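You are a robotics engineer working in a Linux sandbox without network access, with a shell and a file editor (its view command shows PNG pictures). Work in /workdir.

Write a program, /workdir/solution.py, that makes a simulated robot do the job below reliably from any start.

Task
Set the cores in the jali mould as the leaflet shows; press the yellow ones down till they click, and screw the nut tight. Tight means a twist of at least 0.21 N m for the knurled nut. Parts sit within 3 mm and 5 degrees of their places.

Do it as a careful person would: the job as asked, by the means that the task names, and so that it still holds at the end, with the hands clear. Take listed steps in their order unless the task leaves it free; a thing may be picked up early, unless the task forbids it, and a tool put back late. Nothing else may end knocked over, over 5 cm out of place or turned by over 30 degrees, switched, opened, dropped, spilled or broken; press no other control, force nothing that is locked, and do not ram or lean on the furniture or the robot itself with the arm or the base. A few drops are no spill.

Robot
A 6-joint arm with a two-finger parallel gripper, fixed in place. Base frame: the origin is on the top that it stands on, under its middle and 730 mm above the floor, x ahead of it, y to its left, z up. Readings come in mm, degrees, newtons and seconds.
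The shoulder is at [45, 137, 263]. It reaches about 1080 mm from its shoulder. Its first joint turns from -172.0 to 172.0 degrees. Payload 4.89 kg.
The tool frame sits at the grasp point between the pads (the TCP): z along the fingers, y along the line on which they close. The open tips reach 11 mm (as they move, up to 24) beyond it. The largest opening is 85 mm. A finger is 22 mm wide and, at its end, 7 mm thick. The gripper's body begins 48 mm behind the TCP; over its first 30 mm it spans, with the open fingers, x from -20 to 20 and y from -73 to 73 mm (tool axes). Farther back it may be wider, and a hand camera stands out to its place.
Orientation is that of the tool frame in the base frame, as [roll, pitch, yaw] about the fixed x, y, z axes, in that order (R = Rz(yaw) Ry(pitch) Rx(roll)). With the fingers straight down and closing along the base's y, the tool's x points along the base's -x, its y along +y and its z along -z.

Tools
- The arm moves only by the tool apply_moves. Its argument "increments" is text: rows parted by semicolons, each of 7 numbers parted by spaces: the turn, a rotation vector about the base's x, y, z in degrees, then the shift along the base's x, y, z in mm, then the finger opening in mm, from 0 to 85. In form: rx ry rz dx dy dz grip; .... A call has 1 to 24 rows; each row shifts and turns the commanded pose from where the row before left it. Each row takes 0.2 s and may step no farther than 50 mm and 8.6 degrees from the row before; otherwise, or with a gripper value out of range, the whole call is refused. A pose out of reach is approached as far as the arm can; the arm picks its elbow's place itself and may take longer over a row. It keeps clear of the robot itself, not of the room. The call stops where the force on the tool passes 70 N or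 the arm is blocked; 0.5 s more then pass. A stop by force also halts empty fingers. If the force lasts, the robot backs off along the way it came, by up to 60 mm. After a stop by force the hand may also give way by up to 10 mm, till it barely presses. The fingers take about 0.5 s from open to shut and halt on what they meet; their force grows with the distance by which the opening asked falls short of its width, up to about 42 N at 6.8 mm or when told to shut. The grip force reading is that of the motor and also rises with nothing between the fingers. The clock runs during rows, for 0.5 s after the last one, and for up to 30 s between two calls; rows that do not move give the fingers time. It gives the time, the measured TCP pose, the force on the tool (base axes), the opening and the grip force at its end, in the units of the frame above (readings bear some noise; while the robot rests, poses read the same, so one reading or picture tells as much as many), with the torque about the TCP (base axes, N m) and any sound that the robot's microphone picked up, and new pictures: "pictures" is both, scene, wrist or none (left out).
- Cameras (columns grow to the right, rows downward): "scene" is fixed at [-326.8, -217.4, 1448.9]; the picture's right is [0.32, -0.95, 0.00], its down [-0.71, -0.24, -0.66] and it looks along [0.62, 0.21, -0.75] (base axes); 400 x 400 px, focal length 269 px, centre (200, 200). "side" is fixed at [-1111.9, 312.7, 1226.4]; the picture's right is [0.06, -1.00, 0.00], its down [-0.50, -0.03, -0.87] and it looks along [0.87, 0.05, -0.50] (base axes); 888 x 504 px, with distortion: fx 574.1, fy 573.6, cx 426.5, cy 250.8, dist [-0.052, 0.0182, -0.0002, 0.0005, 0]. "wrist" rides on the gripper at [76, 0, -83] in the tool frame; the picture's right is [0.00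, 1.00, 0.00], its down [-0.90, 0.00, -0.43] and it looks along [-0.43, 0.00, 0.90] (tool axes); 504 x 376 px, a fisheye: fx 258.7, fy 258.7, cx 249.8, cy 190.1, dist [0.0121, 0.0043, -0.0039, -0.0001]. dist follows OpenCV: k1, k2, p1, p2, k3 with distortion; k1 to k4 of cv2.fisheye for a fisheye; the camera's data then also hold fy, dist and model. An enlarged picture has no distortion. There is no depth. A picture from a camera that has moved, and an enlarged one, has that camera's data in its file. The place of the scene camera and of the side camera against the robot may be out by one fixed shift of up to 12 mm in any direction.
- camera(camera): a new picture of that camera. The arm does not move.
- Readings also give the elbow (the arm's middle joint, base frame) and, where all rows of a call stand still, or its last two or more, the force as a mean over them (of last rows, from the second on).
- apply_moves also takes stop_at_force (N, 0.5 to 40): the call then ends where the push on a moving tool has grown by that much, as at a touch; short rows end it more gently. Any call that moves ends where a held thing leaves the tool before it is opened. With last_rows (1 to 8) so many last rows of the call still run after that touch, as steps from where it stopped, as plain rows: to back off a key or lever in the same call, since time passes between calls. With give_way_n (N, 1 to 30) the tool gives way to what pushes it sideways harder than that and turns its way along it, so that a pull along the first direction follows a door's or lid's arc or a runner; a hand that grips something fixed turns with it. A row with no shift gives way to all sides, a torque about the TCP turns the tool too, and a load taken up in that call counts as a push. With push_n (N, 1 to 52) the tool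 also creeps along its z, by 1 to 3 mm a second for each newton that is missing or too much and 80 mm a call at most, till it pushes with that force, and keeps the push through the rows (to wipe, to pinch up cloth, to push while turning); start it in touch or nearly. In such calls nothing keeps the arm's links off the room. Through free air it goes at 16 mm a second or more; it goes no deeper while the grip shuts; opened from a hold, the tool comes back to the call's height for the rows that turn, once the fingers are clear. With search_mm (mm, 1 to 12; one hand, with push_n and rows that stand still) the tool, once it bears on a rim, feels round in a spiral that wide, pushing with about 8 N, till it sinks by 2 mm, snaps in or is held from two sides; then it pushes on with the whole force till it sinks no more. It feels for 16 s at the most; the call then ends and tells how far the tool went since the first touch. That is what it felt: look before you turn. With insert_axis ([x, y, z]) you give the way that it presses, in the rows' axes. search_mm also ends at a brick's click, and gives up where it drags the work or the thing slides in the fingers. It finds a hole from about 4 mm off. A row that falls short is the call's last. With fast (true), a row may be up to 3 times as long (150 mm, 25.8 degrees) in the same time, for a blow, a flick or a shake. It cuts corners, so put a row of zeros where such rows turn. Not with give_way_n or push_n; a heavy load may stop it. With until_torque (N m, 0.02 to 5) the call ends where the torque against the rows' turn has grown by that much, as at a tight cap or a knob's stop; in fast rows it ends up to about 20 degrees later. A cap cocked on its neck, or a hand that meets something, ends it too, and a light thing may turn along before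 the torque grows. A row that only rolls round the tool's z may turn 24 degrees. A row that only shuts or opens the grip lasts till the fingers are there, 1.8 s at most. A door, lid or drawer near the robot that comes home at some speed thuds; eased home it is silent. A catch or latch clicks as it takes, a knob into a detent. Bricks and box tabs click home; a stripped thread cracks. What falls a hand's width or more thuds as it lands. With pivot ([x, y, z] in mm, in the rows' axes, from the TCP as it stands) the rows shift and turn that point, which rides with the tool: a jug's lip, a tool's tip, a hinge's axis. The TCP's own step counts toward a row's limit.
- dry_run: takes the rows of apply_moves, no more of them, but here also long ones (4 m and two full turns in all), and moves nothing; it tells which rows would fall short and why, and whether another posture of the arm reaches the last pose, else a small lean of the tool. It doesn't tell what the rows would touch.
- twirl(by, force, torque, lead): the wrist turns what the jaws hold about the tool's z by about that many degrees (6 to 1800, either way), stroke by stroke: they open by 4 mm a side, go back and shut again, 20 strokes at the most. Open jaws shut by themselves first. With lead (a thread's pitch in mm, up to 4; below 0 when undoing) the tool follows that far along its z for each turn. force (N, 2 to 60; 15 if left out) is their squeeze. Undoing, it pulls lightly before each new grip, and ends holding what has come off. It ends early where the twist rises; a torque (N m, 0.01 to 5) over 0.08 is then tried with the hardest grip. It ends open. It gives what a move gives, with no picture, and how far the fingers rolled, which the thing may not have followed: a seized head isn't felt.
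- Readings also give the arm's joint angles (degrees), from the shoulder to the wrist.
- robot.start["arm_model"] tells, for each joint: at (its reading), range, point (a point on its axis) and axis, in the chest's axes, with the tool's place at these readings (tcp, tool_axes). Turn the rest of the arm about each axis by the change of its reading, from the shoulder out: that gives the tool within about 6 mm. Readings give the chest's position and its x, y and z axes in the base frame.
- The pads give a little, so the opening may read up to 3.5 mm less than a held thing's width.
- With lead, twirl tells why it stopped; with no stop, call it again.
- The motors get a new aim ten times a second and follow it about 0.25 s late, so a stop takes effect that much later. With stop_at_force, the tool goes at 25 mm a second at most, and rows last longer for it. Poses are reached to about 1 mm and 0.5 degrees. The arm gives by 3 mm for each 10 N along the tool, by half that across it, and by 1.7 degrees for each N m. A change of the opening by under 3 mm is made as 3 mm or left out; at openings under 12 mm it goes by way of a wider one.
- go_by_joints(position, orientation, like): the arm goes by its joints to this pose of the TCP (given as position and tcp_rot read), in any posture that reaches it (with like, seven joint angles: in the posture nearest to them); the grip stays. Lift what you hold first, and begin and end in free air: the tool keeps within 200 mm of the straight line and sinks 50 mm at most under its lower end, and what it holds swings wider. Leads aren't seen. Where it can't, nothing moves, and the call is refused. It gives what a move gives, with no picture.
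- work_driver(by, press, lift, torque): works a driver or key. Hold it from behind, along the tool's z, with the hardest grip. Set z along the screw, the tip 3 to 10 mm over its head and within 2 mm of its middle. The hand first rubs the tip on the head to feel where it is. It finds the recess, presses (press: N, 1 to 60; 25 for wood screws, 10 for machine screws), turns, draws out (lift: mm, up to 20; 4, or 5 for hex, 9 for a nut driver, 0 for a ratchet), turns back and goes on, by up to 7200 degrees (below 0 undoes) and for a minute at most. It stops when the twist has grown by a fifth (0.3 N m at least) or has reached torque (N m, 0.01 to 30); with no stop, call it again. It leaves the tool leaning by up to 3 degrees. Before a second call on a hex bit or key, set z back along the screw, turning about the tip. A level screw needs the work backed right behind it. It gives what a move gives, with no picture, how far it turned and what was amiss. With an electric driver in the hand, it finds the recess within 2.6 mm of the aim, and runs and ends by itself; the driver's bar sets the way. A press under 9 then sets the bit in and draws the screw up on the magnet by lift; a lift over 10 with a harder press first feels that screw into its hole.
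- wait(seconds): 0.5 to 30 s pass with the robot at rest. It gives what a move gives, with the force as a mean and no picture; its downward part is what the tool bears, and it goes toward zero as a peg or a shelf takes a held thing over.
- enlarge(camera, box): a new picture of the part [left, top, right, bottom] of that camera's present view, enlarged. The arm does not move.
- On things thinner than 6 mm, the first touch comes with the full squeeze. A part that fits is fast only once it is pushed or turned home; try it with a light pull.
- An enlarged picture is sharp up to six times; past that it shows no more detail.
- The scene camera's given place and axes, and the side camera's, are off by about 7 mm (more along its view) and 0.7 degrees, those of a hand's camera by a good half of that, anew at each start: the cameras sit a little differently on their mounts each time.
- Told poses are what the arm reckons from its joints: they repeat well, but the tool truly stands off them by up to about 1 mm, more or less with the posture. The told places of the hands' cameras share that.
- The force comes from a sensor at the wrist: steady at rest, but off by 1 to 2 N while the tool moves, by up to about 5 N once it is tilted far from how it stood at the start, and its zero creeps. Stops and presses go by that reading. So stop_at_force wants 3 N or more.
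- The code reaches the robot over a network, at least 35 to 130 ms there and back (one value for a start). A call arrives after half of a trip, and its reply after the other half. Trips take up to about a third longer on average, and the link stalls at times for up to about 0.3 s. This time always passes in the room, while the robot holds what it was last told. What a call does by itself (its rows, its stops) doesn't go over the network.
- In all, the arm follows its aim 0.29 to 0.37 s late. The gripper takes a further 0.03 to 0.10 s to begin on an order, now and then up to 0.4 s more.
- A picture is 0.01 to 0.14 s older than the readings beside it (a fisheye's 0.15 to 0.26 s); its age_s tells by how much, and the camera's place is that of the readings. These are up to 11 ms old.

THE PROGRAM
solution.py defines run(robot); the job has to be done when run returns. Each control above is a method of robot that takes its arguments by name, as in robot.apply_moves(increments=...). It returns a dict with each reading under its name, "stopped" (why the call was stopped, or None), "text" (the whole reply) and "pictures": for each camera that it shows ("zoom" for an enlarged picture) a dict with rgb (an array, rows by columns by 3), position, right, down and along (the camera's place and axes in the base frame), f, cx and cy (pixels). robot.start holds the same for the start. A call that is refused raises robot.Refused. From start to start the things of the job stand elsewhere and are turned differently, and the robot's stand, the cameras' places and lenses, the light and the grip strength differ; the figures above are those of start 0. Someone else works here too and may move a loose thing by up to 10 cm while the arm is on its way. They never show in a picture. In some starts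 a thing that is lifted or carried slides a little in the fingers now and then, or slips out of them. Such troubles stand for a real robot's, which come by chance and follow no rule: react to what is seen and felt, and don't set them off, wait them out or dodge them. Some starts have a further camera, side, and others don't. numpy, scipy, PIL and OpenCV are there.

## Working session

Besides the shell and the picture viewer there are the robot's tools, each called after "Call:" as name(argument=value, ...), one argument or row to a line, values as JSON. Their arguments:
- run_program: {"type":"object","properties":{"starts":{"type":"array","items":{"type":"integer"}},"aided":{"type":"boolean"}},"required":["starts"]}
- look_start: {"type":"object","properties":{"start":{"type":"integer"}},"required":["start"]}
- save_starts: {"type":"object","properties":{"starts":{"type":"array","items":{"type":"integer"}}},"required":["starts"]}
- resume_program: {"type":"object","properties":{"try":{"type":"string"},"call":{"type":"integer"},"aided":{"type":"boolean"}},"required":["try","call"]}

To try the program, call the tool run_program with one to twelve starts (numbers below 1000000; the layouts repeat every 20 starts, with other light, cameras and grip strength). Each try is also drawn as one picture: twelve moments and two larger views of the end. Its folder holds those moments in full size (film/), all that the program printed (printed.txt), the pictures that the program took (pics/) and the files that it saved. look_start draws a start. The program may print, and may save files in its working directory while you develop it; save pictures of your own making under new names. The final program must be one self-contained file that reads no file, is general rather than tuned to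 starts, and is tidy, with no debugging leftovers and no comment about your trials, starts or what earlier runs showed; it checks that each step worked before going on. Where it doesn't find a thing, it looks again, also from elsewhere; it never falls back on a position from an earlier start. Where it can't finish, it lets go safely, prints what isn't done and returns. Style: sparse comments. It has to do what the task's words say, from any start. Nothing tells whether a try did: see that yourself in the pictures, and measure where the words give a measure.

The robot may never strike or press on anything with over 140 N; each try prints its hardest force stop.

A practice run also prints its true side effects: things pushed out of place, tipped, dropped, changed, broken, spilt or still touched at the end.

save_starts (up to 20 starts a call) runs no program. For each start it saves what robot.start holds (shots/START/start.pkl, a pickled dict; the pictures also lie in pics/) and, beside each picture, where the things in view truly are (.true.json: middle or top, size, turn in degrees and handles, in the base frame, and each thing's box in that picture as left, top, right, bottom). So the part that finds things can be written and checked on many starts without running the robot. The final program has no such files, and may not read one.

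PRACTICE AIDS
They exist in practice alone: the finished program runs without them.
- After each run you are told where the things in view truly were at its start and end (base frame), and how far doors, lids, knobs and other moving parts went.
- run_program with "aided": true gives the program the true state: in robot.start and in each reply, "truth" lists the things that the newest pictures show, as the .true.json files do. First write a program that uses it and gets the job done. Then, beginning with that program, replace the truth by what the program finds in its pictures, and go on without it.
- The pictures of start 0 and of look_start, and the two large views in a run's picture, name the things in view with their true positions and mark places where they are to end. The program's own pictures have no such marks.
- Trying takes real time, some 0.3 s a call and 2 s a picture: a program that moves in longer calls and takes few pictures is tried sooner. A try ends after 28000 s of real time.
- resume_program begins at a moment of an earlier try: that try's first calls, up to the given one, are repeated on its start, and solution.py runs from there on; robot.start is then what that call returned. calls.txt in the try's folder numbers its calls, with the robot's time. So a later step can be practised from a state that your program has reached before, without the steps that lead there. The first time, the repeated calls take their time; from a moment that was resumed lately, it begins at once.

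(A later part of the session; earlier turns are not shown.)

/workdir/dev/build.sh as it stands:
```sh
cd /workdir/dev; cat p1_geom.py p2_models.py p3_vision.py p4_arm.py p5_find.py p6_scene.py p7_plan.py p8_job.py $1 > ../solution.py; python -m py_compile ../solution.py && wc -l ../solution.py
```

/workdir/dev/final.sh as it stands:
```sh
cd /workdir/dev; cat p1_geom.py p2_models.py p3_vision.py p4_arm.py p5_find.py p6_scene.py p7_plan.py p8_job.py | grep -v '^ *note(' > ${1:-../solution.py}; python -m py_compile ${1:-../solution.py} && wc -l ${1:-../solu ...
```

```bash
cd /workdir/dev && cat p8_job.py
```

```text
# ---------------------------------------------------------------- the job

STIFFNESS = 2.65
PITCH, TIGHT = 1.25, 0.3
PATIENCE = 30


class Job:
    def __init__(self, robot):
        self.robot, self.arm, self.scene = robot, Arm(robot), Scene()
        self.eye, self.planner = Eye(self.arm), Planner(self.scene, self.arm)
        self.mishaps = (Trouble, robot.Refused, ValueError, cv2.error)
        self.kind = self.grasp = None
        self.tight = self.inspected = self.remeasured = False
        self.slews = itertools.cycle((0, 30, 60, 15, 45, 75))

    # -------- moving

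    @property
    def held(self):
        return Part(self.kind, self.arm.tool @ inv(self.grasp.pose), True)

    def holding(self):
        return bool(self.kind) and self.arm.width > self.grasp.width / 2

    def go(self, path, step, **options):
        """Goes through the poses. Returns whether it stopped at a touch."""
        stopped = self.arm.move(path, step, **options)
        if self.kind and not self.holding():
            raise Trouble('the %s slipped out' % self.kind.name)
        if stopped and 'blocked' in stopped:
            self.planner.blocked.append(self.arm.tool)
        if stopped and TOUCH not in stopped:
            raise Trouble(stopped)
        return bool(stopped)

    def glide(self, path, step=20, settle=3):
        self.go(path, step, settle=settle)
        if not within(self.arm.tool, self.arm.aim, 1.5, 1):
            self.arm.aim = self.arm.tool

    def creep(self, goal, step, force):
        return self.go([goal], step, stop_at_force=force)

    def rise(self, height=HOVER):
        self.glide([raised(self.arm.aim, max(0, height))])

    def travel(self, goal, opening=85):
        if self.kind:
            path = self.planner.route(goal, self.grasp.width, apply(inv(self.grasp.pose), self.kind.skin))
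        else:
            path = self.planner.route(goal, max(opening, round(self.arm.width)))
            self.arm.opening = opening
        self.glide(path, 45)

    def open_hand(self, style=ROOMY):
        self.kind = None
        self.arm.set_opening(self.grasp.width + min(style.spare, 14), 2)

    # -------- finding the mould

    def covers(self, mould, views):
        """What may hide the marks on the floor of a mould at this pose."""
        parts = self.scene.loose + [Part(kind, mould @ kind.seats[k]) for kind, k in self.scene.seated]
        parts += [Part(self.kind, view.tool @ inv(self.grasp.pose)) for view in views if self.kind]
        return [s for part in parts for s in part.solids]

    def scan_poses(self):
        here = raised(self.arm.aim, max(0, 400 - self.arm.aim[2, 3]))
        out = heading(here[:3, 3] - SHOULDER)
        return ([pose(downward(out + yaw), here[:3, 3]) for yaw in (0, 110, -110)]
                + [pose(downward(out + a), SHOULDER + 400 * bearing(out + a) + EZ * 170) for a in (-50, 50, -100, 100)])

    def sight_mould(self, view):
        scene = self.scene
        yaw = 42 if scene.mould is None else heading(scene.mould[:3, 0])
        fits = []
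        for T in mould_guesses(view, yaw + np.arange(-42, 48, 6), scene.seated)[:3]:
            covers = self.covers(T, [view])
            fits.append(fit_pose([view], MOULD, fit_pose([view], MOULD, T, 10, RESTING, covers)[0], 4, FREE, covers))
        T, quality, _ = max(fits, key=lambda f: f[1])
        note('sighted', quality, T[:3, 3])
        return flat(*T[:2, 3], heading(T[:3, 0])) if quality > 0.45 else None

    def find_mould(self):
        self.rise(370 - self.arm.aim[2, 3])
        mould = self.sight_mould(self.eye.wide())
        for tool in self.scan_poses():
            if mould is None:
                with suppress(Trouble):
                    self.travel(tool)
                    mould = self.sight_mould(self.eye.wide())
        if mould is None:
            raise Trouble('the mould was not found')
        return mould

    def circle_mould(self, mould, stations, wide=None):
        """Enlarged views of the mould from stations (yaw, lean, distance) that can be reached."""
        middle, views = mould[:3, 3], []
        out = heading(middle - SHOULDER)
        for yaw, lean, distance in stations:
            with suppress(Trouble):
                self.travel(self.eye.facing(middle, distance, downward(out + yaw, lean, out), -0.2))
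                views.append(self.eye.zoom(apply(mould, MOULD.plate.corners)))
                if wide is not None:
                    wide.append(self.eye.wide())
        if not views:
            raise Trouble('the mould is out of reach')
        return views

    def find_leaflet(self, views):
        fits = [fit_pose(views, LEAFLET, T, 30, RESTING) for T in leaflet_guesses(views, self.scene.mould)[:5]]
        T, quality, seen = max(fits, key=lambda f: f[1])
        note('leaflet', quality, seen, T[:3, 3])
        if quality > 0.7 and seen > 200:
            self.scene.leaflet = T

    def survey(self):
        scene, eye, wide = self.scene, self.eye, []
        scene.mould = self.find_mould()
        close = self.circle_mould(scene.mould, [(yaw, 0, 470) for yaw in (-150, -60, 30, 120)], wide)
        scene.mould = eye.calibrate(close, fit_pose(close, MOULD, scene.mould, 15, RESTING)[0], wide)
        self.find_leaflet(wide)
        if scene.leaflet is None:
            close += self.circle_mould(scene.mould, [(yaw, 0, 520) for yaw in (75, -15, -105)], wide)
            self.find_leaflet(wide)
        close += self.circle_mould(scene.mould, [(95, 25, 300), (-15, 25, 300), (-125, 0, 240)])
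        scene.mould = eye.calibrate(close, scene.mould, wide)
        note('mould', scene.mould[:3, 3], heading(scene.mould[:3, 0]), fit_pose(close, MOULD, scene.mould, 1, RESTING)[1], len(close))
        if len(close) < 3 or fit_pose(close, MOULD, scene.mould, 1, RESTING)[1] < 0.6:
            raise Trouble('the mould cannot be made out')
        eye.table_tint[:] = table_tint(wide, scene.mould)
        scene.notice(wide)
        self.locate()
        scene.table_points = [*apply(scene.mould, MOULD.plate.corners), *(p.middle for p in scene.loose)]

    def check_mould(self, view):
        scene = self.scene
        T, quality, seen = fit_pose([view], MOULD, scene.mould, 3, RESTING, self.covers(scene.mould, [view]))
        note('mouldcheck', quality, seen, apart(T, scene.mould))
        if seen > 100 and (quality < 0.4 or not within(T, scene.mould, 3.3, 1.5)) and not self.remeasured:
            self.remeasure_mould()
            raise Trouble('the mould seemed to have moved')

    def remeasure_mould(self):
        scene = self.scene
        T = raised(self.find_mould(), scene.mould[2, 3])
        views = self.circle_mould(T, [(-100, 0, 330), (0, 0, 330), (100, 0, 330)])
        T, quality, _ = fit_pose(views, MOULD, T, 10, RESTING, self.covers(T, views))
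        note('remeasured', quality, apart(T, scene.mould))
        if quality > 0.55:
            scene.set_mould(T)
        self.remeasured = True

    # -------- finding parts

    def notice(self, view):
        return self.scene.notice([view], self.held.solids if self.kind else ())

    def views_around(self, place, half, slants=(33, 52)):
        """Up to four enlarged views of a place from different sides."""
        views, out = [], heading(place - SHOULDER) + next(self.slews)
        rays = [unit(bearing(out + a + 45 * k) * np.tan(np.radians(slant)) - EZ)
                for k, slant in enumerate((*slants, *slants[::-1])) for a in (0, 90, 180, 270)]
        for ray in rays:
            eye = place - 2.4 * half * ray
            blocked = any(s.hides(apply(inv(T), [place]), apply(inv(T), eye))[0] for T, s in self.scene.fixtures())
            if len(views) < 4 and not blocked:
                with suppress(Trouble):
                    self.travel(self.planner.viewpoint(self.eye, place, 2.4 * half, ray))
                    views.append(self.eye.zoom(place + 0.8 * half * unit(NEIGHBOURS), 0))
        if len(views) < 2:
            raise Trouble('a place cannot be seen from two sides')
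        return views

    def study(self, place, half=95, hints=(), slants=(33, 52)):
        place = np.array([*place[:2], 30])
        views = self.views_around(place, half, slants)
        note('study', place, half, len(views))
        self.scene.make_out(views, place, half, hints)
        note('studied', [(p.kind.name, p.middle.round(1), p.pose[:3, 2].round(2), round(float(p.quality), 2)) for p in self.scene.loose if p.astray])

    def look_over(self, place, visited):
        """Looks at a place from above, and more closely at what may be a missing part."""
        scene = self.scene
        self.travel(self.planner.viewpoint(self.eye, place, 360))
        unexplained = self.notice(self.eye.wide())
        for kinds, spot in sorted(unexplained, key=lambda u: norm(u[1] - place))[:4]:
            if set(kinds) & set(scene.missing()) and all(norm(spot - other) > 50 for other in visited):
                visited.append(spot)
                if norm(spot - place) > 150:
                    self.look_over(spot, [p for p in visited if p is not spot] + [place])
                else:
                    self.study(spot)

    def locate(self):
        """Searches, first where a part was lost, till every part is accounted for."""
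        scene, middle, visited = self.scene, self.scene.mould[:3, 3], []
        near, out = scene.lost_at, heading(middle - SHOULDER)
        searches = []
        if near is not None:
            near = near * [1, 1, 0]
            searches += [partial(self.look_over, near, visited), partial(self.study, near, 150, (), (50, 33)),
                         partial(self.look_over, middle, visited), partial(self.study, middle, 150)]
        searches += [partial(self.look_over, middle + reach * bearing(out + a), visited)
                     for reach in (330, 560) for a in (0, -45, 45, 90, 135, 180, -135, -90)]
        for search in searches:
            if scene.missing():
                with suppress(Trouble):
                    search()
        scene.lost_at = None

    def examine(self, part):
        """Looks closely at a loose part. Returns it as it lies now, or None if it is not as it seemed."""
        scene = self.scene
        self.notice(self.eye.wide())
        if part not in scene.loose:
            return None
        view, covers = self.eye.zoom(part.corners, 12), scene.solids(part)
        if colouring([view], part, covers)[0] < 0.4:
            return part
        unmoved = part.astray and self.still_there(view, part)
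        scene.loose.remove(part)
        ground = view.eye + (part.middle - view.eye) * view.eye[2] / (view.eye - part.middle)[2]
        kinds = next(kinds for kinds in LOOK_ALIKES if part.kind in kinds)
        guesses = [part] * (not part.astray) + resting_guesses(view, kinds, ground, covers)
        found = scene.admit([view], guesses, 0.85 if unmoved else 0.72)
        if unmoved and not found:
            scene.loose.append(part)
            return part
        if not found or norm(found.middle - part.middle) > 20:
            scene.lost_at = part.middle
        if not found:
            self.study(part.middle, hints=[part])
        return found

    def still_there(self, view, part):
        covers = self.scene.solids(part)
        seen = fit_part([view], part, 3, covers)
        marks = part.kind.corners * (1 if part.kind in (PETAL, FAN) else EZ)
        moved = norm(view.project(apply(seen.pose, marks)) - view.project(apply(part.pose, marks))).max() * seen.blur
        note('there', seen.quality, colouring([view], part, covers), moved)
        return colouring([view], part, covers)[0] < 0.4 or (seen.quality > (0.4 if part.astray else 0.2) and moved < 3)

    # -------- taking a part

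    def take(self):
        scene = self.scene
        if scene.lost_at is not None or all(p.kind is not scene.due() for p in scene.loose):
            self.locate()
        part, grasp = self.planner.next_grasp()
        planned, tool = part.pose, part.pose @ grasp.pose
        self.travel(shift(grasp.style.way_out(tool)) @ raised(tool, HOVER), grasp.opening)
        seen = self.examine(part)
        note('examined', part.kind.name, part.middle, seen and (seen.middle, seen.quality), grasp.width, grasp.style.spare, grasp.makeshift)
        if seen and seen.kind is part.kind:
            seen.spin_toward(planned)
            lenient = replace(grasp.style, gap=0, lean=85)
            if within(seen.pose, planned, 12, 15) and self.planner.grasp_costs(seen, [grasp], lenient) < np.inf:
                self.lift(seen, grasp)

    def lift(self, part, grasp):
        arm, tool = self.arm, part.pose @ grasp.pose
        way_out = shift(grasp.style.way_out(tool))
        self.grasp, arm.opening = grasp, grasp.opening
        self.glide([way_out @ raised(tool, HOVER - 10)], settle=0)
        try:
            if self.creep(way_out @ tool, 5, 6) or (grasp.style.run_in and self.creep(tool, 5, 6)):
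                raise Trouble('the fingers touched something on the way to a %s' % part.kind.name)
            self.grip(part)
            if part.astray and self.creep(raised(arm.aim, 4 if grasp.style.run_in else 30), 4, 18):
                raise Trouble('the %s is stuck' % part.kind.name)
        except Trouble:
            self.planner.failed.append(tool)
            self.scene.lost_at = part.middle
            self.open_hand(grasp.style)
            raise
        finally:
            if grasp.style.run_in:
                self.go([raised(arm.aim, 2), way_out @ raised(arm.aim, 2)], 8)
        self.rise(tool[2, 3] + HOVER - arm.aim[2, 3])

    def grip(self, part):
        """Closes the fingers on a part and measures how it lies in them."""
        arm, grasp, tool = self.arm, self.grasp, part.pose @ self.grasp.pose
        arm.move([], settle=1)
        if not self.still_there(self.eye.zoom(part.corners, 12), part):
            raise Trouble('the %s has moved' % part.kind.name)
        arm.set_opening(0, 2)
        note('gripped', arm.width, grasp.width, arm.tool[:3, 3] - tool[:3, 3], arm.force)
        if not -4 - 0.3 * grasp.width * grasp.makeshift < arm.width - grasp.width < 2.5:
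            raise Trouble('the fingers did not close on the %s' % part.kind.name)
        view = self.eye.zoom(part.corners, 10)
        centred = replace(part, pose=shift(tool[:3, 1] * dot(tool[:3, 1], (view.tool - tool)[:3, 3])) @ part.pose)
        seen = centred if part.astray else fit_part([view], centred, 3, self.scene.solids(part))
        note('shut', seen.quality, (seen.pose - centred.pose)[:3, 3], turn_of(inv(centred.pose) @ seen.pose))
        self.scene.loose.remove(part)
        self.kind = part.kind
        self.grasp = replace(grasp, pose=inv((seen if seen.quality > 0.6 else centred).pose) @ view.tool)

    def check_grip(self):
        """Measures how the part lies in the fingers. Returns whether it has slid."""
        part, covers = self.held, self.scene.solids()
        view = self.eye.zoom(part.corners, 14)
        x, y = view.tool[:3, :2].T
        sliding = np.vstack([FREE[:3], [0, 0, 0, *y], [0, 0, 0, *part.pose[:3, 2]]])
        pad = view.tool @ shift(EZ * (tip_reach(self.grasp.width) - 6))
        best = fit_part([view], part, 4, covers, sliding)
        for tilts, freedom in (((0, -12, 12), sliding), ((0, -25, 25, -45, 45), FREE)):
            if best.quality < 0.75:
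                guesses = [raised(pad @ pose(turn(EY * tilt)) @ inv(pad) @ part.pose, -drop)
                           for drop in (0, 5, 10) for tilt in tilts]
                fits = [fit_part([view], replace(part, pose=T), 5, covers, freedom) for T in guesses]
                best = max([best, *fits], key=lambda p: p.quality - 0.05 * (p is not best))
        if best.quality < 0.45:
            raise Trouble('the %s cannot be made out in the fingers' % self.kind.name)

        # One view tells the distance poorly, and parts slide along the fingers rather than across them.
        ray = unit(best.middle - view.eye)
        seen = shift(-ray * np.clip(dot(best.middle - part.middle, x) / dot(ray, x), -2.5, 2.5)) @ best.pose
        slid = norm(apply(seen, self.kind.corners) - part.corners).max() > 1.3
        note('grip', self.kind.name, best.quality, slid, view.tool[:3, :3].T @ (apply(seen, self.kind.middle) - part.middle), turn_of(inv(part.pose) @ seen))
        if slid:
            self.grasp = replace(self.grasp, pose=inv(seen) @ view.tool)
        return slid

    # -------- putting it down

    def entry(self):
        return STUD_TOP if self.kind in (CENTRE, NUT) else PIN_TOP

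    def has_room(self, tool, style):
        return self.planner.costs(tool[None], self.grasp.width, style, self.scene.obstacles())[0] < np.inf

    def deliver(self):
        move = None if self.grasp.makeshift else self.planner.destination(self.held, self.grasp)
        if not move:
            return self.put_away()
        height = HOVER if move.seat is None else max(HOVER + FLOOR, self.entry() + 14) - move.goal[2, 3]
        self.travel(raised(move.goal @ self.grasp.pose, height))
        self.check_grip()
        view = self.eye.wide()
        if move.seat is not None:
            self.check_mould(view)
        self.notice(view)
        tool = move.goal @ self.grasp.pose
        free = self.has_room(tool, replace(CRAMPED, lean=85))
        taken = distance_to([s for p in self.scene.loose for s in p.solids], apply(move.goal, self.kind.skin)).min() < 5
        if taken or not free or not within(raised(tool, height), self.arm.aim, 25, 15):
            raise Trouble('the %s cannot go where it was meant to' % self.kind.name)
        self.glide([raised(tool, height - 5)], settle=0)
        if move.seat is None:
            self.stand(move.goal)
        else:
            self.seat(move)

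    def touch_down(self, tool):
        if not self.creep(raised(tool, 12), 5, 6):
            self.creep(raised(tool, -8), 1.5, 3)
        self.go([], 1, settle=1)

    def stand(self, goal):
        self.touch_down(goal @ self.grasp.pose)
        if self.held.pose[2, 3] - goal[2, 3] > 3:
            self.check_grip()
        part = self.held
        height = part.pose[2, 3] - goal[2, 3]
        note('stood', height, self.arm.force)
        if height > 5:
            self.planner.failed.append(goal @ self.grasp.pose)
            raise Trouble('the %s met something above the table' % self.kind.name)
        self.open_hand()
        self.scene.loose.append(Part(part.kind, shift([*(part.pose - goal)[:2, 3], 0]) @ goal))
        self.rise()

    def put_away(self):
        """Lays the held part on a free place on the table, however it lies in the fingers."""
        part = self.held
        for _, spot in self.planner.spots(part):
            swing = pose(turn(EZ * (heading(spot - SHOULDER) - heading(part.middle - SHOULDER))))
            turned = replace(part, pose=swing @ part.pose)
            tool = shift([*(spot - turned.middle)[:2], -turned.corners[:, 2].min()]) @ swing @ self.arm.tool
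            if self.has_room(tool, replace(ROOMY, gap=0, lean=85)):
                self.travel(raised(tool, HOVER + 20))
                self.touch_down(tool)
                self.open_hand()
                self.scene.lost_at = spot
                return self.rise(HOVER + 20)
        raise Trouble('there is no place to lay the %s' % self.kind.name)

    def seat(self, move):
        kind, self.arm.clicked = self.kind, False
        self.insert(move.goal)
        if kind is ROUND:
            self.press()
        self.open_hand()
        self.remeasured = False
        part = self.scene.seated[kind, move.seat] = self.scene.seat(kind, move.seat)
        if kind is not NUT:
            self.rise()
        if kind not in (NUT, ROUND):
            self.confirm((kind, move.seat), self.eye.zoom(part.corners, 10))

    def insert(self, goal):
        """Slides the held part down its pins, feeling for them where it catches."""
        arm, allowance = self.arm, {NUT: 11, ROUND: 4}.get(self.kind, 2.5)

        def is_down():
            touched = self.creep(raised(arm.aim, goal[2, 3] - self.held.pose[2, 3] - 5), 2, 5)
            self.go([], 1, settle=2)
            if self.held.pose[2, 3] - goal[2, 3] > allowance:
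                self.check_grip()
            note('insert', touched, self.held.pose[2, 3] - goal[2, 3], (self.held.pose - goal)[:2, 3], arm.force)
            return touched and self.held.pose[2, 3] - goal[2, 3] < allowance

        for _ in range(4):
            above = raised(goal @ self.grasp.pose, self.entry() + 9 - goal[2, 3])
            if arm.aim[2, 3] < above[2, 3]:
                self.rise(above[2, 3] - arm.aim[2, 3])
            touched = self.creep(above, 5, 6)
            self.go([], 1, settle=1)
            if self.check_grip():
                continue
            if touched:
                raise Trouble('the %s met something above its seat' % self.kind.name)
            if norm((arm.tool - above)[:2, 3]) > 0.9:
                arm.aim = arm.tool
                self.glide([above], settle=1)
            grasp = self.grasp
            if is_down():
                return
            if self.grasp is grasp:
                self.check_mould(self.eye.wide())
                arm.feel(8, 2)
                if is_down():
                    return
        self.remeasure_mould()
        raise Trouble('the %s does not go down' % self.kind.name)

    def press(self):
        arm, start = self.arm, self.arm.aim
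        for force in (18, 26, 34):
            self.go([raised(start, -force / STIFFNESS)], 2, settle=2)
            note('press', arm.force, arm.tool[2, 3] - start[2, 3], arm.clicked)
            if arm.clicked:
                break
        self.go([raised(start, min(0, arm.tool[2, 3] - start[2, 3]) - 0.3)], 3, settle=1)
        if not arm.clicked:
            raise Trouble('the yellow core did not click')

    def sits(self, seat, views):
        part = self.scene.seated[seat]
        seen = fit_part(views, part, 3, self.scene.solids(part))
        off, tilt = norm(seen.middle - part.middle), angle_between(seen.pose[:3, 2], EZ)
        note('seated', part.kind.name, seen.quality, seen.middle - part.middle, tilt)
        return seen.quality > 0.4 and off < 2.8 and tilt < 4.5

    def confirm(self, seat, view):
        """Keeps a part on the list of the seated ones only if it is seen to be down."""
        scene = self.scene
        if self.sits(seat, [view]):
            return
        views = self.views_around(scene.seated[seat].middle, 95, (25, 40))
        if not self.sits(seat, views):
            with suppress(Trouble):
                self.remeasure_mould()
        if not self.sits(seat, views):
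            part = scene.seated.pop(seat)
            scene.lost_at = part.middle
            scene.make_out(views, part.middle, 95, [part])
            raise Trouble('a %s is not down' % part.kind.name)

    # -------- the nut

    def nut_gap(self):
        """How far the nut on the stud is above its seat."""
        scene, nut = self.scene, self.scene.seated[NUT, 0]
        view = self.eye.zoom(apply(raised(nut.pose, 4), NUT.corners), 14)
        fits = [fit_part([view], replace(nut, pose=nut.pose @ flat(0, 0, yaw, gap)), 3, ())
                for gap in (0, 4, 8) for yaw in (0, 15)]
        seen = max(fits, key=lambda p: p.quality)
        note('nut', seen.quality, seen.middle - nut.middle)
        if seen.quality < 0.4 or norm((seen.middle - nut.middle)[:2]) > 4:
            if colouring([view], replace(nut, pose=raised(nut.pose, 4)), ())[1] < 0.5:
                del scene.seated[NUT, 0]
                scene.lost_at = nut.middle
            raise Trouble('the nut is not seen on the stud')
        return (seen.middle - nut.middle)[2]

    def at_nut(self, gap):
        place = self.scene.seated[NUT, 0].pose[:3, 3] + EZ * (max(gap, 0) + 5 + tip_reach(29))
        return pose(downward(heading(-self.arm.aim[:3, 0])), place)

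    def screw(self):
        arm = self.arm
        if not within(self.at_nut(7), arm.aim, 12, 15):
            self.travel(raised(self.at_nut(7), 40), 45)
        gap = self.nut_gap()
        for _ in range(8):
            arm.opening = 45
            if self.creep(self.at_nut(gap), 5, 8):
                raise Trouble('the fingers touched something at the nut')
            stiff = arm.twirl(1800, torque=TIGHT, lead=PITCH)
            gap = self.nut_gap()
            if stiff and gap > 3:
                arm.twirl(-720, lead=-PITCH)
                arm.set_opening(45, 2)
                gap = self.nut_gap()
            elif stiff and self.tighten():
                self.tight = True
                return self.rise()
        raise Trouble('the nut does not get tight')

    def tighten(self):
        """Turns the nut on with the hardest grip. Returns whether the wrist felt it to be tight."""
        arm, tool, twists = self.arm, self.at_nut(0), []
        arm.opening = 45
        self.glide([tool], settle=2)
        zero = arm.reply['torque'][2]
        arm.set_opening(0, 2)
        for k in range(1, 16):
            self.go([tool @ flat(0, 0, 1.2 * k)], 5, settle=1)
            twists.append(arm.reply['torque'][2] - zero)
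            if len(twists) >= 4 and np.mean(twists[-4:]) > TIGHT + 0.05:
                break
        note('tighten', np.array(twists), arm.width)
        arm.set_opening(45, 2)
        return np.convolve(twists, np.full(4, 0.25), 'valid').max() > TIGHT - 0.02

    # -------- the whole

    def inspect(self):
        scene = self.scene
        self.travel(self.planner.viewpoint(self.eye, scene.mould[:3, 3], 330))
        view = self.eye.zoom(apply(raised(scene.mould, 20), MOULD.plate.corners))
        for seat in [seat for seat in scene.seated if seat[0] in (PETAL, FAN)]:
            self.confirm(seat, view)
        self.inspected = True

    def step(self):
        if not self.scene.table_points:
            self.survey()
        elif (NUT, 0) in self.scene.seated and not self.tight:
            self.screw()
        elif self.kind:
            self.deliver()
        elif self.scene.due():
            self.take()
        else:
            self.inspect()

    def recover(self, afresh):
        """Gets the hand clear after a failed step; with `afresh` a held part is laid down."""
        arm = self.arm
        if self.holding():
            self.rise(HOVER + 20 - self.held.corners[:, 2].min())
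            if afresh:
                self.put_away()
            return
        if self.kind:
            self.scene.lost_at, self.kind = arm.tool[:3, 3], None
        arm.set_opening(max(arm.opening, arm.width + 7, 20), 2)
        self.rise(2 * HOVER - arm.tool[2, 3])

    def work(self):
        """Goes on till the job is done or gets no further. Returns the last trouble."""
        idle, most, tries_in_hand, last = 0, 0, 0, None
        while not self.inspected and idle < PATIENCE:
            try:
                self.step()
            except self.mishaps as trouble:
                note('TROUBLE', repr(trouble), self.arm.tool[:3, 3], self.arm.width)
                last = trouble
                with suppress(*self.mishaps):
                    self.recover(tries_in_hand > 2)
            tries_in_hand = tries_in_hand + 1 if self.holding() else 0
            idle = 0 if len(self.scene.seated) > most else idle + 1
            most = max(most, len(self.scene.seated))
        return last

    def let_go(self):
        """Lays a held part on a free place, or else on whatever is under it."""
        with suppress(*self.mishaps):
            self.recover(True)
        with suppress(*self.mishaps):
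            if self.holding():
                self.creep(raised(self.arm.aim, -self.held.corners[:, 2].min()), 5, 5)
                self.open_hand()
                self.rise()

    def left_to_do(self):
        free = {kind.name: len(self.scene.free_seats(kind)) for kind in LEAFLET_ORDER}
        seats = ['seat %d x %s' % (count, name) for name, count in free.items() if count]
        return seats + ['tighten the nut'] * (not self.tight) + ['inspect the mould']


def run(robot):
    job = Job(robot)
    trouble = job.work()
    if not job.inspected:
        job.let_go()
        print('Not done: %s. Last trouble: %s' % (', '.join(job.left_to_do()), trouble))
```

```bash
cd /workdir/dev && cat d_shift.py && sh build.sh "d_log.py d_shift.py"
```

```text
# ---- practice only: spoil the believed pose of the mould
_take, _done = Job.take, set()
def _t(self):
    n, sc = len(self.scene.seated), self.scene
    rng = np.random.default_rng(n + int(np.asarray(self.robot.start['pictures']['wrist']['rgb']).sum()))
    if n in (0, 3, 8, 13) and n not in _done:
        _done.add(n)
        d = bearing(rng.uniform(0, 360)) * rng.choice([4, 8, 30, 60]); yaw = rng.uniform(-1, 1) * norm(d) / 4
        sc.set_mould(shift(d) @ sc.mould @ flat(0, 0, yaw)); note('SHIFTED', d, yaw)
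    return _take(self)
Job.take = _t
2107 ../solution.py
```

Call:
run_program(
  starts=[46,50],
  aided=true,
)

```text
start 46: the program ran to its end; ended at 976 s after 576 calls; force stops 0; side effects: none; picture: runs/026_start46/film.png
truly, at the start (base frame, mm): petal core middle [587.0, -111.0, 29.0], turned 19.0 degrees; petal core middle [727.0, -431.0, 29.0], turned 121.0 degrees; petal core middle [839.0, -262.0, 29.0], turned -98.0 degrees; petal core middle [919.0, -435.0, 29.0], turned 157.0 degrees; fan core middle [295.0, -432.0, 29.0], turned -93.0 degrees; fan core middle [125.0, -494.0, 29.0], turned -68.0 degrees; fan core middle [394.0, -126.0, 29.0], turned 154.0 degrees; fan core middle [287.0, -304.0, 29.0], turned 10.0 degrees; centre core middle [259.0, -181.0, 26.0], turned 106.0 degrees; small round core middle [705.0, -298.0, 12.0], turned 35.0 degrees; small round core middle [671.0, -130.0, 12.0], turned 88.0 degrees; small round core middle [586.0, -519.0, 12.0], turned 179.0 degrees; small round core middle [819.0, -119.0, 12.0], turned 8.0 degrees; knurled nut middle [298.0, -110.0, 8.0], turned 30.0 degrees; jali mould middle [500.0, -340.0, 37.0], turned 180.0 degrees
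truly, at the end (base frame, mm): petal core middle [564.0, -276.0, 33.0], turned 45.0 degrees; petal core middle [564.0, -403.0, 33.0], turned 135.0 degrees; petal core middle [437.0, -403.0, 33.0], turned -135.0 degrees; petal core middle [436.0, -276.0, 33.0], turned 135.0 degrees; fan core middle [500.0, -432.0, 33.0], turned 0.0 degrees; fan core middle [593.0, -340.0, 33.0], turned 90.0 degrees; fan core middle [500.0, -247.0, 33.0], turned -180.0 degrees; fan core middle [407.0, -340.0, 33.0], turned -89.0 degrees; centre core middle [500.0, -340.0, 30.0], turned -135.0 degrees; small round core middle [553.0, -340.0, 33.0], turned 29.0 degrees; small round core middle [500.0, -393.0, 33.0], turned 30.0 degrees; small round core middle [447.0, -340.0, 33.0], turned 35.0 degrees; small round core middle [500.0, -287.0, 33.0], turned -104.0 degrees; knurled nut middle [500.0, -340.0, 64.0], turned -8.0 degrees; jali mould middle [500.0, -340.0, 37.0], turned -180.0 degrees; leaflet middle [493.0, -661.0, 133.0], turned 177.0 degrees
seated 14 t 975.9 cpu 50 troubles 4

start 50: the program ran to its end; ended at 1076 s after 602 calls; force stops 0; side effects: none; picture: runs/026_start50/film.png
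truly, at the start (base frame, mm): petal core middle [846.0, -313.0, 29.0], turned -67.0 degrees; petal core middle [628.0, -76.0, 29.0], turned 81.0 degrees; petal core middle [1006.0, -411.0, 29.0], turned 9.0 degrees; petal core middle [832.0, -451.0, 29.0], turned 97.0 degrees; fan core middle [519.0, -143.0, 29.0], turned -153.0 degrees; fan core middle [226.0, -220.0, 29.0], turned 109.0 degrees; fan core middle [231.0, -490.0, 29.0], turned -136.0 degrees; fan core middle [334.0, -379.0, 29.0], turned 5.0 degrees; centre core middle [382.0, -292.0, 26.0], turned 12.0 degrees; small round core middle [789.0, -193.0, 12.0], turned -158.0 degrees; small round core middle [894.0, -589.0, 12.0], turned 179.0 degrees; small round core middle [962.0, -165.0, 12.0], turned 160.0 degrees; small round core middle [945.0, -258.0, 12.0], turned -154.0 degrees; knurled nut middle [413.0, -201.0, 8.0], turned -119.0 degrees
truly, at the end (base frame, mm): petal core middle [663.0, -403.0, 33.0], turned -45.0 degrees; petal core middle [664.0, -276.0, 33.0], turned 45.0 degrees; petal core middle [536.0, -403.0, 33.0], turned 45.0 degrees; petal core middle [536.0, -276.0, 33.0], turned 135.0 degrees; fan core middle [599.0, -247.0, 33.0], turned 180.0 degrees; fan core middle [693.0, -340.0, 33.0], turned 89.0 degrees; fan core middle [599.0, -433.0, 33.0], turned 0.0 degrees; fan core middle [506.0, -340.0, 33.0], turned -90.0 degrees; centre core middle [599.0, -339.0, 30.0], turned -124.0 degrees; small round core middle [653.0, -340.0, 33.0], turned 46.0 degrees; small round core middle [547.0, -340.0, 33.0], turned 27.0 degrees; small round core middle [600.0, -287.0, 33.0], turned 91.0 degrees; small round core middle [600.0, -393.0, 33.0], turned 89.0 degrees; knurled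 nut middle [600.0, -340.0, 64.0], turned -128.0 degrees; jali mould middle [600.0, -340.0, 37.0], turned 180.0 degrees; leaflet middle [559.0, -663.0, 133.0], turned 180.0 degrees
seated 14 t 1075.9 cpu 49 troubles 4
```

```bash
cd /workdir/dev && sh final.sh && sed -n 1,520p ../solution.py
```

```text
2035 ../solution.py
"""Sets the cores in the jali mould, guided by the wrist camera. Units: mm, degrees, newtons."""
import itertools
import re
from contextlib import contextmanager, suppress
from dataclasses import dataclass, replace
from functools import lru_cache, partial

import cv2
import numpy as np
from scipy import ndimage
from scipy.optimize import least_squares
from scipy.spatial import ConvexHull
from scipy.spatial.transform import Rotation

EX, EY, EZ = np.eye(3)
NEIGHBOURS = np.array(list(itertools.product((0, -1, 1), repeat=3)))


# ---------------------------------------------------------------- poses

def pose(R=np.eye(3), p=(0, 0, 0)):
    T = np.eye(4)
    T[:3, :3], T[:3, 3] = R, p
    return T


def turn(vector):
    return cv2.Rodrigues(np.radians(np.array(vector, float)))[0]


def turn_of(R):
    return Rotation.from_matrix(R[:3, :3]).as_rotvec(degrees=True)


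def shift(p):
    return pose(p=p)


def raised(T, height):
    return shift(EZ * height) @ T


def flat(x, y, yaw, z=0.0):
    return pose(turn(EZ * yaw), (x, y, z))


def inv(T):
    return pose(T[:3, :3].T, -T[:3, :3].T @ T[:3, 3])


def apply(T, P):
    return np.asarray(P) @ T[:3, :3].T + T[:3, 3]


def dot(a, b):
    return (a * b).sum(-1)


def norm(v):
    return np.linalg.norm(v, axis=-1)


def unit(v):
    v = np.asarray(v, float)
    return v / np.maximum(norm(v), 1e-9)[..., None]


def heading(v):
    return np.degrees(np.arctan2(v[1], v[0]))


def bearing(angle):
    return np.array([np.cos(np.radians(angle)), np.sin(np.radians(angle)), 0.0])


def angle_between(a, b):
    return np.degrees(np.arccos(np.clip(dot(unit(a), unit(b)), -1, 1)))


def wrap(angle, period=360.0):
    return (angle + period / 2) % period - period / 2


def aligning(a, b):
    """The least turn that takes direction a to direction b."""
    axis = np.cross(a, b)
    if norm(axis) < 1e-9:
        axis = np.cross(a, [0.36, 0.48, 0.8])
    return turn(unit(axis) * angle_between(a, b))


def nudged(T, x, about):
    """T shifted by x[:3] and turned by x[3:] about its own point `about`, in the outer axes."""
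    R = turn(x[3:]) @ T[:3, :3]
    return pose(R, apply(T, about) + x[:3] - R @ about)


def blend(A, B, s):
    R = turn(turn_of(B[:3, :3] @ A[:3, :3].T) * s) @ A[:3, :3]
    return pose(R, A[:3, 3] * (1 - s) + B[:3, 3] * s)


def apart(A, B):
    return norm(A[:3, 3] - B[:3, 3]), norm(turn_of(A[:3, :3] @ B[:3, :3].T))


def within(A, B, distance, angle):
    return bool(np.all(np.less(apart(A, B), (distance, angle))))


def downward(yaw, lean=0.0, toward=0.0):
    """Tool axes with the camera opposite `yaw` and the fingers leaning toward a heading."""
    return turn(np.cross(-EZ, bearing(toward)) * lean) @ turn(EZ * yaw) @ np.diag([-1.0, 1, -1])


# ---------------------------------------------------------------- shapes

def ring(radius, count=40):
    a = np.arange(count) * 2 * np.pi / count
    return radius * np.c_[np.cos(a), np.sin(a)]


def along_outline(points, step):
    """Middles, directions and lengths of short pieces of a closed outline."""
    return along_edges(points, np.roll(points, -1, 0), step)[:3]


def along_edges(a, b, step):
    length = norm(b - a)
    count = np.maximum(1, np.round(length / step)).astype(int)
    edge = np.repeat(np.arange(len(a)), count)
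    s = np.concatenate([(np.arange(n) + 0.5) / n for n in count])[:, None]
    return a[edge] + (b - a)[edge] * s, unit(b - a)[edge], (length / count)[edge], edge


class Convex:
    def __init__(self, corners):
        self.corners = np.array(corners, float)
        planes = ConvexHull(self.corners).equations
        planes = planes[np.unique(planes.round(4) + 0.0, axis=0, return_index=True)[1]]
        self.normals, self.offsets = planes[:, :3], planes[:, 3]
        self.middle = (self.corners.min(0) + self.corners.max(0)) / 2
        self.radius = norm(self.corners - self.middle).max()
        self.bounds = np.r_[self.normals, unit(NEIGHBOURS[1:])].T
        self.extents = (self.corners @ self.bounds).max(0)

    def distance(self, P):
        return (P @ self.bounds - self.extents).max(-1)

    def hides(self, P, eye, grown=0.0):
        """Which of the points it covers as seen from the eye."""
        start = P @ self.normals.T + self.offsets - grown
        slope = (eye - P) @ self.normals.T
        slope[np.abs(slope) < 1e-9] = 1e-9
        t = -start / slope
        enter = np.where(slope < 0, t, 0).max(1)
        leave = np.where(slope > 0, t, 1).min(1)
        return (leave - enter) * norm(eye - P) > 0.3


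def distance_to(solids, P):
    return np.min([np.full(len(P), np.inf), *(s.distance(apply(inv(T), P)) for T, s in solids)], 0)


def box(x, y, z):
    return Convex(list(itertools.product(x, y, z)))


class Prism(Convex):
    """An anticlockwise outline stacked at (height, scale) levels, with its edges sampled."""

    def __init__(self, outline, levels):
        rings = np.array([np.c_[outline * s, np.full(len(outline), z)] for z, s in levels])
        super().__init__(rings.reshape(-1, 3))
        ahead = np.roll(rings, -1, 1)
        sides = unit(np.cross((ahead - rings)[:-1], rings[1:] - rings[:-1]))
        cap = np.tile(EZ, (1, len(outline), 1))
        a, b, left, right = (np.concatenate(pair).reshape(-1, 3) for pair in (
            (rings, rings[:-1]), (ahead, rings[1:]),
            (np.concatenate([-cap, sides]), np.roll(sides, 1, 1)),
            (np.concatenate([sides, cap]), sides)))
        self.points, self.tangents, self.lengths, edge = along_edges(a, b, 2.0)
        self.left, self.right = left[edge], right[edge]
        self.sharp = (self.left * self.right).sum(1) < 0.3


# ---------------------------------------------------------------- the things of the job

FLOOR, PIN_TOP, WALL_TOP, STUD_TOP = 4.0, 24.0, 44.0, 74.0
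WALL_IN, WALL_OUT, FLANGE = 125.0, 128.0, 140.0
BODY, KNOB_TOP = 40.0, 58.0
SQUARE = np.array([[1, 1, 0], [-1, 1, 0], [-1, -1, 0], [1, -1, 0]])


def petal_outline():
    x = np.linspace(50, -50, 25)
    y = 21 - 19.75 * (x / 50) ** 2
    return np.r_[np.c_[x, y], np.c_[-x, -y]]


def fan_outline():
    a = np.linspace(0, np.pi, 25)
    return np.c_[40 * np.cos(a), 28 * np.sin(a) - 12]


def knob(radius):
    return Prism(ring(radius, 24), [(BODY, 1), (KNOB_TOP - 1.5, 1), (KNOB_TOP - 0.4, 0.93), (KNOB_TOP, 0.8)])


@dataclass(eq=False)
class Kind:
    """A sort of part. Its frame sits in the middle of its base, z toward the knob."""
    name: str
    tint: tuple
    solids: list
    holes: list
    period: float
    seats: list
    topples: list

    def __post_init__(self):
        self.corners = np.vstack([s.corners for s in self.solids])
        self.rests = [pose(R, -EZ * (self.corners @ R[2]).min()) for R in (turn(EX * a) for a in [0, *self.topples])]
        self.height = self.corners[:, 2].max()
        self.middle = np.array([0, 0, 0.4 * self.height if self.height > BODY else self.height / 2])
        self.radius = norm(self.corners - self.middle).max()
        grid = np.mgrid[-48:49:6, -18:19:6, 3:58:5].reshape(3, -1).T
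        self.inner = grid[np.min([s.distance(grid) for s in self.solids], 0) < -0.9]
        self.skin = np.vstack([s.points[::3] for s in self.solids])

    def resting_poses(self):
        return [flat(0, 0, yaw) @ rest for rest in self.rests
                for yaw in np.arange(0, (self.period or 1) if abs(rest[2, 2]) > 0.9 else 360, 10)]

    def orientations(self):
        k = np.arange(200) + 0.5
        axes = [bearing(137.5 * n) * np.sqrt(1 - z * z) + EZ * z for n, z in zip(k, 1 - k / 100)]
        return np.array([aligning(EZ, a) @ turn(EZ * spin) for a in axes for spin in range(0, self.period or 1, 15)])

    def edges(self, eye):
        """Edge points seen from the eye: place, direction, outward side, length, sort."""
        out = []
        for s in self.solids:
            ray = unit(eye - s.points)
            left, right = (ray * s.left).sum(1), (ray * s.right).sum(1)
            rim = left * right < 0
            keep = rim | (s.sharp & (left > 0.1) & (right > 0.1))
            for other in self.solids:
                if other is not s:
                    keep[keep] = ~other.hides(s.points[keep], eye, -0.05)
                    rim[keep] &= ~other.hides(s.points[keep], s.points[keep] - 300 * ray[keep])
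                    rim[keep] &= other.distance(s.points[keep]) > 0.1
            out.append((s.points[keep], s.tangents[keep], (s.left + s.right)[keep], s.lengths[keep],
                        np.where(rim[keep], OUTLINE, CREASE)))
        for x, z, radius, facing in self.holes:
            if facing * unit(eye - [x, 0, z])[2] > 0.25:
                P, tangents, lengths = along_outline(np.c_[ring(radius, 20) + [x, 0], np.full(20, z)], 2.0)
                keep = ~np.any([s.hides(P, eye, -0.05) for s in self.solids], 0)
                out.append((P[keep], tangents[keep], (P - [x, 0, z])[keep], 1.5 * lengths[keep],
                            np.full(keep.sum(), DARK_INSIDE)))
        return [np.concatenate(column) for column in zip(*out)]


OUTLINE, CREASE, DARK_INSIDE, LIGHT_INSIDE = range(4)


def seats_around(radius, first, turned):
    return [flat(0, 0, first + 90 * k) @ flat(radius, 0, turned, FLOOR) for k in range(4)]


def through(xs, top, radius):
    return [(x, z, radius, facing) for x in xs for z, facing in ((0.0, -1), (top, 1))]


UPRIGHT = [(0, 1), (BODY, 1)]
CENTRE = Kind('centre core', (-0.32, -0.13),
              [Prism(ring(24), UPRIGHT), Prism(ring(13), [(BODY, 1), (52, 1)])],
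              through([0], 52, 4.6), 0, [flat(0, 0, 0, FLOOR)], [90, 180])
NUT = Kind('knurled nut', (0.20, -0.72),
           [Prism(ring(15, 24)[1::2], [(5, 1), (16, 1)]), Prism(ring(9, 24), [(0, 1), (5, 1)])],
           through([0], 16, 4.3), 30, [flat(0, 0, 0, FLOOR + 52)], [90, 180])
ROUND = Kind('yellow core', (0.13, -0.58), [Prism(ring(12, 32), [(0, 1), (BODY - 0.6, 1), (BODY, 0.95)]), knob(7)],
             [(0, 0.0, 3.5, -1)], 0, seats_around(53, 0, 0), [90])
PETAL = Kind('petal core', (0.66, 0.05), [Prism(petal_outline(), UPRIGHT), knob(7)],
             through([-24, 24], BODY, 3.6), 180, seats_around(90, 45, 0), [90])
FAN = Kind('fan core', (-0.30, 0.43), [Prism(fan_outline(), UPRIGHT), knob(7)],
           through([-19.2, 19.2], BODY, 3.6), 360, seats_around(95, 0, 90), [90, -90])
LEAFLET_ORDER = (CENTRE, NUT, ROUND, PETAL, FAN)
LOOK_ALIKES = ([PETAL], [FAN], [CENTRE], [ROUND, NUT])


@dataclass(eq=False)
class Part:
    """A part as seen. One that is `astray` may lie any way; the others rest flat on the table."""
    kind: Kind
    pose: np.ndarray
    astray: bool = False
    quality: float = 0.0
    blur: float = np.inf

    @property
    def middle(self):
        return apply(self.pose, self.kind.middle)

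    @property
    def corners(self):
        return apply(self.pose, self.kind.corners)

    @property
    def solids(self):
        return [(self.pose, s) for s in self.kind.solids]

    def spin_toward(self, T):
        """Picks, of the poses in which it looks the same, the one nearest to T."""
        spin = heading((inv(self.pose) @ T)[:3, 0])
        self.pose = self.pose @ flat(0, 0, spin - wrap(spin, self.kind.period or 0.01))

    def overlaps(self, solids):
        return distance_to(solids, apply(self.pose, self.kind.inner)).min() < -2.5


class MouldShape:
    """The mould's frame lies on the table under the stud."""
    middle = np.zeros(3)
    tint = None

    def __init__(self):
        wall = box((WALL_IN, WALL_OUT), (-WALL_OUT, WALL_OUT), (0, WALL_TOP)).corners
        self.walls = [Convex(apply(flat(0, 0, 90 * k), wall)) for k in range(4)]
        self.plate = box((-FLANGE, FLANGE), (-FLANGE, FLANGE), (0, FLOOR))
        self.stud = Prism(ring(4, 8), [(0, 1), (STUD_TOP, 1)])
        self.pins = [Prism(ring(3, 6) + apply(seat, [x, 0, 0])[:2], [(0, 1), (PIN_TOP, 1)])
                     for kind in (ROUND, PETAL, FAN) for seat in kind.seats for x in {h[0] for h in kind.holes}]
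        self.marks = {(kind, k): apply(kind.seats[k], np.c_[outline, np.full(len(outline), 0.3)])
                      for kind, outline in ((PETAL, petal_outline()), (FAN, fan_outline())) for k in range(4)}
        self.mark_edges = [np.concatenate(c) for c in zip(*(along_outline(m, 4.0) for m in self.marks.values()))]
        self.rim_edges = along_outline(SQUARE * WALL_OUT + EZ * WALL_TOP, 6.0)

    def edges(self, eye):
        P, tangents, lengths = self.mark_edges
        keep = ~np.any([s.hides(P, eye, 0.5) for s in self.walls + [self.stud]], 0)
        out = [(P[keep], tangents[keep], np.cross(tangents, EZ)[keep], lengths[keep],
                np.full(keep.sum(), LIGHT_INSIDE))]
        P, tangents, lengths = self.rim_edges
        outward = np.cross(tangents, EZ)
        keep = (unit(P - eye) * outward).sum(1) > 0.3
        out.append((P[keep], tangents[keep], outward[keep], 0.3 * lengths[keep], np.full(keep.sum(), DARK_INSIDE)))
        return [np.concatenate(column) for column in zip(*out)]


class LeafletShape:
    """The leaflet's frame lies under the middle of its front edge, y toward its back."""
    middle = np.array([0, 74, 130.0])
    tint = None

    def __init__(self):
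        sheet = np.array([[-210, 0, 5], [210, 0, 5], [210, 148.5, 262], [-210, 148.5, 262]])
        self.stand = Convex([*sheet, *itertools.product((-210, 210), (0, 194), (0,))])
        self.room_wall = box((-1500, 1500), (200, 400), (0, 1500))
        self.outline = along_outline(sheet, 6.0)

    def edges(self, _):
        P, tangents, lengths = self.outline
        return P, tangents, P - self.middle, lengths, np.full(len(P), LIGHT_INSIDE)


MOULD, LEAFLET = MouldShape(), LeafletShape()
ROBOT_STAND = [box((-150, 153), (-217, 150), (69, 102)), Prism(ring(103, 16), [(0, 1), (70, 1)]),
               box((-140, -50), (-210, -120), (0, 1500)),
               Prism(ring(62, 16) + [60, 0], [(0, 1), (340, 1)])]


# ---------------------------------------------------------------- the hand

CAMERA_HOUSING = np.array([81, 0, -100, 1])


def tip_reach(width):
    """How far the fingertips reach beyond the TCP at an opening."""
    return 24.5 - 57.15 * (1 - np.sqrt(1 - (width / 114.3 - 0.096) ** 2))


def finger_joints(width):
    """(y, z) of a finger's inner and outer knuckle and of the roots of their links."""
    half, tip = width / 2, tip_reach(width)
    s = width / 85
    return np.array([[half + 7.5, tip - 45], [half + 24.5, tip - 51], [13, -79], [54 + 8 * s ** 0.6, -64 - 24 * s]])


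def hand_solids(width):
    """What hides things from the wrist camera, in the tool frame."""
    half, tip = width / 2, tip_reach(width)
    inner, outer, inner_root, outer_root = finger_joints(width)
    square = np.array(list(itertools.product((-6.5, 6.5), repeat=2)))
    out = [box((-20, 20), (-24, 24), (-90, -49))]
    for side in (1, -1):
        out.append(box((-11, 11), (side * half, side * (half + 7)), (tip - 38, tip)))
        out.append(box((-7.5, 7.5), (side * (half + 7), side * (half + 13.5)), (tip - 40, tip - 6)))
        for a, b, wide in ((inner, outer, 14), (inner, inner_root, 19), (outer, outer_root, 13)):
            out.append(Convex([(x, side * y, z) for x in (-wide, wide) for y, z in np.r_[a + square, b + square]]))
    return out


@lru_cache(None)
def hand_spheres(opening):
    """Balls (x, y, z, radius) that enclose the hand; the larger ones include a margin."""
    half, tip = opening / 2, tip_reach(opening)
    inner, outer, inner_root, outer_root = finger_joints(opening)
    finger = [(x, half + 3.5, tip - z, 3.5) for x in (-7.5, 0, 7.5) for z in (3.5, 9, 16, 24, 33)]
    finger += [(x, half + 7, tip - z, 7) for x in (-3, 3) for z in (13, 23, 33)]
    finger += [(x, *(a + (b - a) * s), 11) for x in (-10, 10) for s in np.linspace(0, 1, 4)
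               for a, b in ((inner, inner_root), (outer, outer_root))]
    finger += [(0, 6, -70, 24), (0, 24, -88, 28), (-38, 10, -102, 27)]
    body = [(0, 0, -125, 44), (0, 0, -160, 44), (50, 0, -115, 24), (*CAMERA_HOUSING[:3], 30)]
    return np.r_[finger, np.array(finger) * [1, -1, 1, 1], body]


# ---------------------------------------------------------------- pictures

GAMMA = 2.2


def chroma(rgb):
    logs = np.log(np.asarray(rgb, np.float32) + 8)
    return logs[..., [0, 2]] - logs[..., [1, 1]]


def sample(image, uv):
    uv = np.asarray(uv, np.float32)
    return cv2.remap(image, uv[..., 0], uv[..., 1], cv2.INTER_LINEAR, borderMode=cv2.BORDER_REPLICATE)


class View:
    """A picture with its camera's pose and the pose and opening of the hand that took it."""

    def __init__(self, picture, tool, mount, width, table_tint):
        self.rgb = np.asarray(picture['rgb'], np.float32)
        self.grey, self.light = self.rgb.mean(2), (self.rgb / 255) ** GAMMA
        self.glare = (self.rgb[..., :2].min(2) > 245) & (self.rgb[..., 2] < 225)
        self.size = np.array(self.grey.shape[::-1])
        self.f = np.array([picture['f'], picture.get('fy', picture['f'])])
        self.centre = np.array([picture['cx'], picture['cy']]) - 0.5
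        self.fisheye = picture['dist'] if picture.get('model') == 'fisheye' else None
        self.tool, self.camera = tool, tool @ mount
        self.hand = [(tool, s) for s in hand_solids(width)]
        self.table_tint = table_tint
        self._tinted = {}

    @property
    def eye(self):
        return self.camera[:3, 3]

    def _bent(self, angle):
        return angle * np.polyval([*self.fisheye[::-1], 1], angle ** 2)

    def project(self, P, camera=None):
        v = apply(inv(self.camera if camera is None else camera), P)
        if self.fisheye is None:
            return v[..., :2] / np.maximum(v[..., 2:], 1e-3) * self.f + self.centre
        angle = np.minimum(np.arctan2(norm(v[..., :2]), v[..., 2]), 1.5)
        return unit(v[..., :2]) * self._bent(angle)[..., None] * self.f + self.centre

    def ray(self, uv):
        xy = (np.asarray(uv, float) - self.centre) / self.f
        if self.fisheye is None:
            return self.camera[:3, :3] @ unit([*xy, 1])
        angle = np.interp(norm(xy), self._bent(np.linspace(0, 1.5, 150)), np.linspace(0, 1.5, 150))
        return self.camera[:3, :3] @ [*(unit(xy) * np.sin(angle)), np.cos(angle)]

    def inside(self, uv, border=3):
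        ok = ((uv >= border) & (uv < self.size - border - 1)).all(-1)
        return ok if self.fisheye is None else ok & (norm((uv - self.centre) / self.f) < 1.02)

    def pixel(self, P):
        """The size of a pixel at a point."""
        return norm(P - self.eye) / self.f[0]

    def hidden(self, P, solids=(), grown=1.0):
        out = np.zeros(len(P), bool)
        if len(P) == 0:
            return out
        rays = unit(P - self.eye)
        for T, s in [*self.hand, *solids]:
            to = apply(T, s.middle) - self.eye
            near = ~out & (norm(np.cross(rays, to)) < s.radius + 3 * grown)
            if near.any():
                back = inv(T)
                out[near] = s.hides(apply(back, P[near]), apply(back, self.eye), grown)
        return out

    def shows(self, P, solids=()):
        return self.inside(self.project(P)) & ~self.hidden(P, solids)

    def tinted(self, tint):
        """For each pixel, from 0 to 1, how much it has the tint."""
        if tint not in self._tinted:
            c = chroma(cv2.GaussianBlur(self.rgb, (0, 0), 0.6)) - self.table_tint
            way = np.array(tint) / np.dot(tint, tint)
            along, across = c @ way, np.abs(c @ [way[1], -way[0]])
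            level = along - 1.5 * np.maximum(across - 0.12 - 0.15 * along, 0)
            self._tinted[tint] = np.clip((level - 0.15) / 0.7, 0, 1).astype(np.float32)
        return self._tinted[tint]


# ---------------------------------------------------------------- fitting outlines

@dataclass
class Match:
    """Edge points of a model and the picture's edges nearest to them."""
    view: View
    points: np.ndarray
    normals: np.ndarray
    targets: np.ndarray
    weights: np.ndarray
    lengths: np.ndarray
    pixel: float
    tolerances: np.ndarray

    def misses(self, T, camera=None):
        uv = self.view.project(apply(T, self.points), camera)
```

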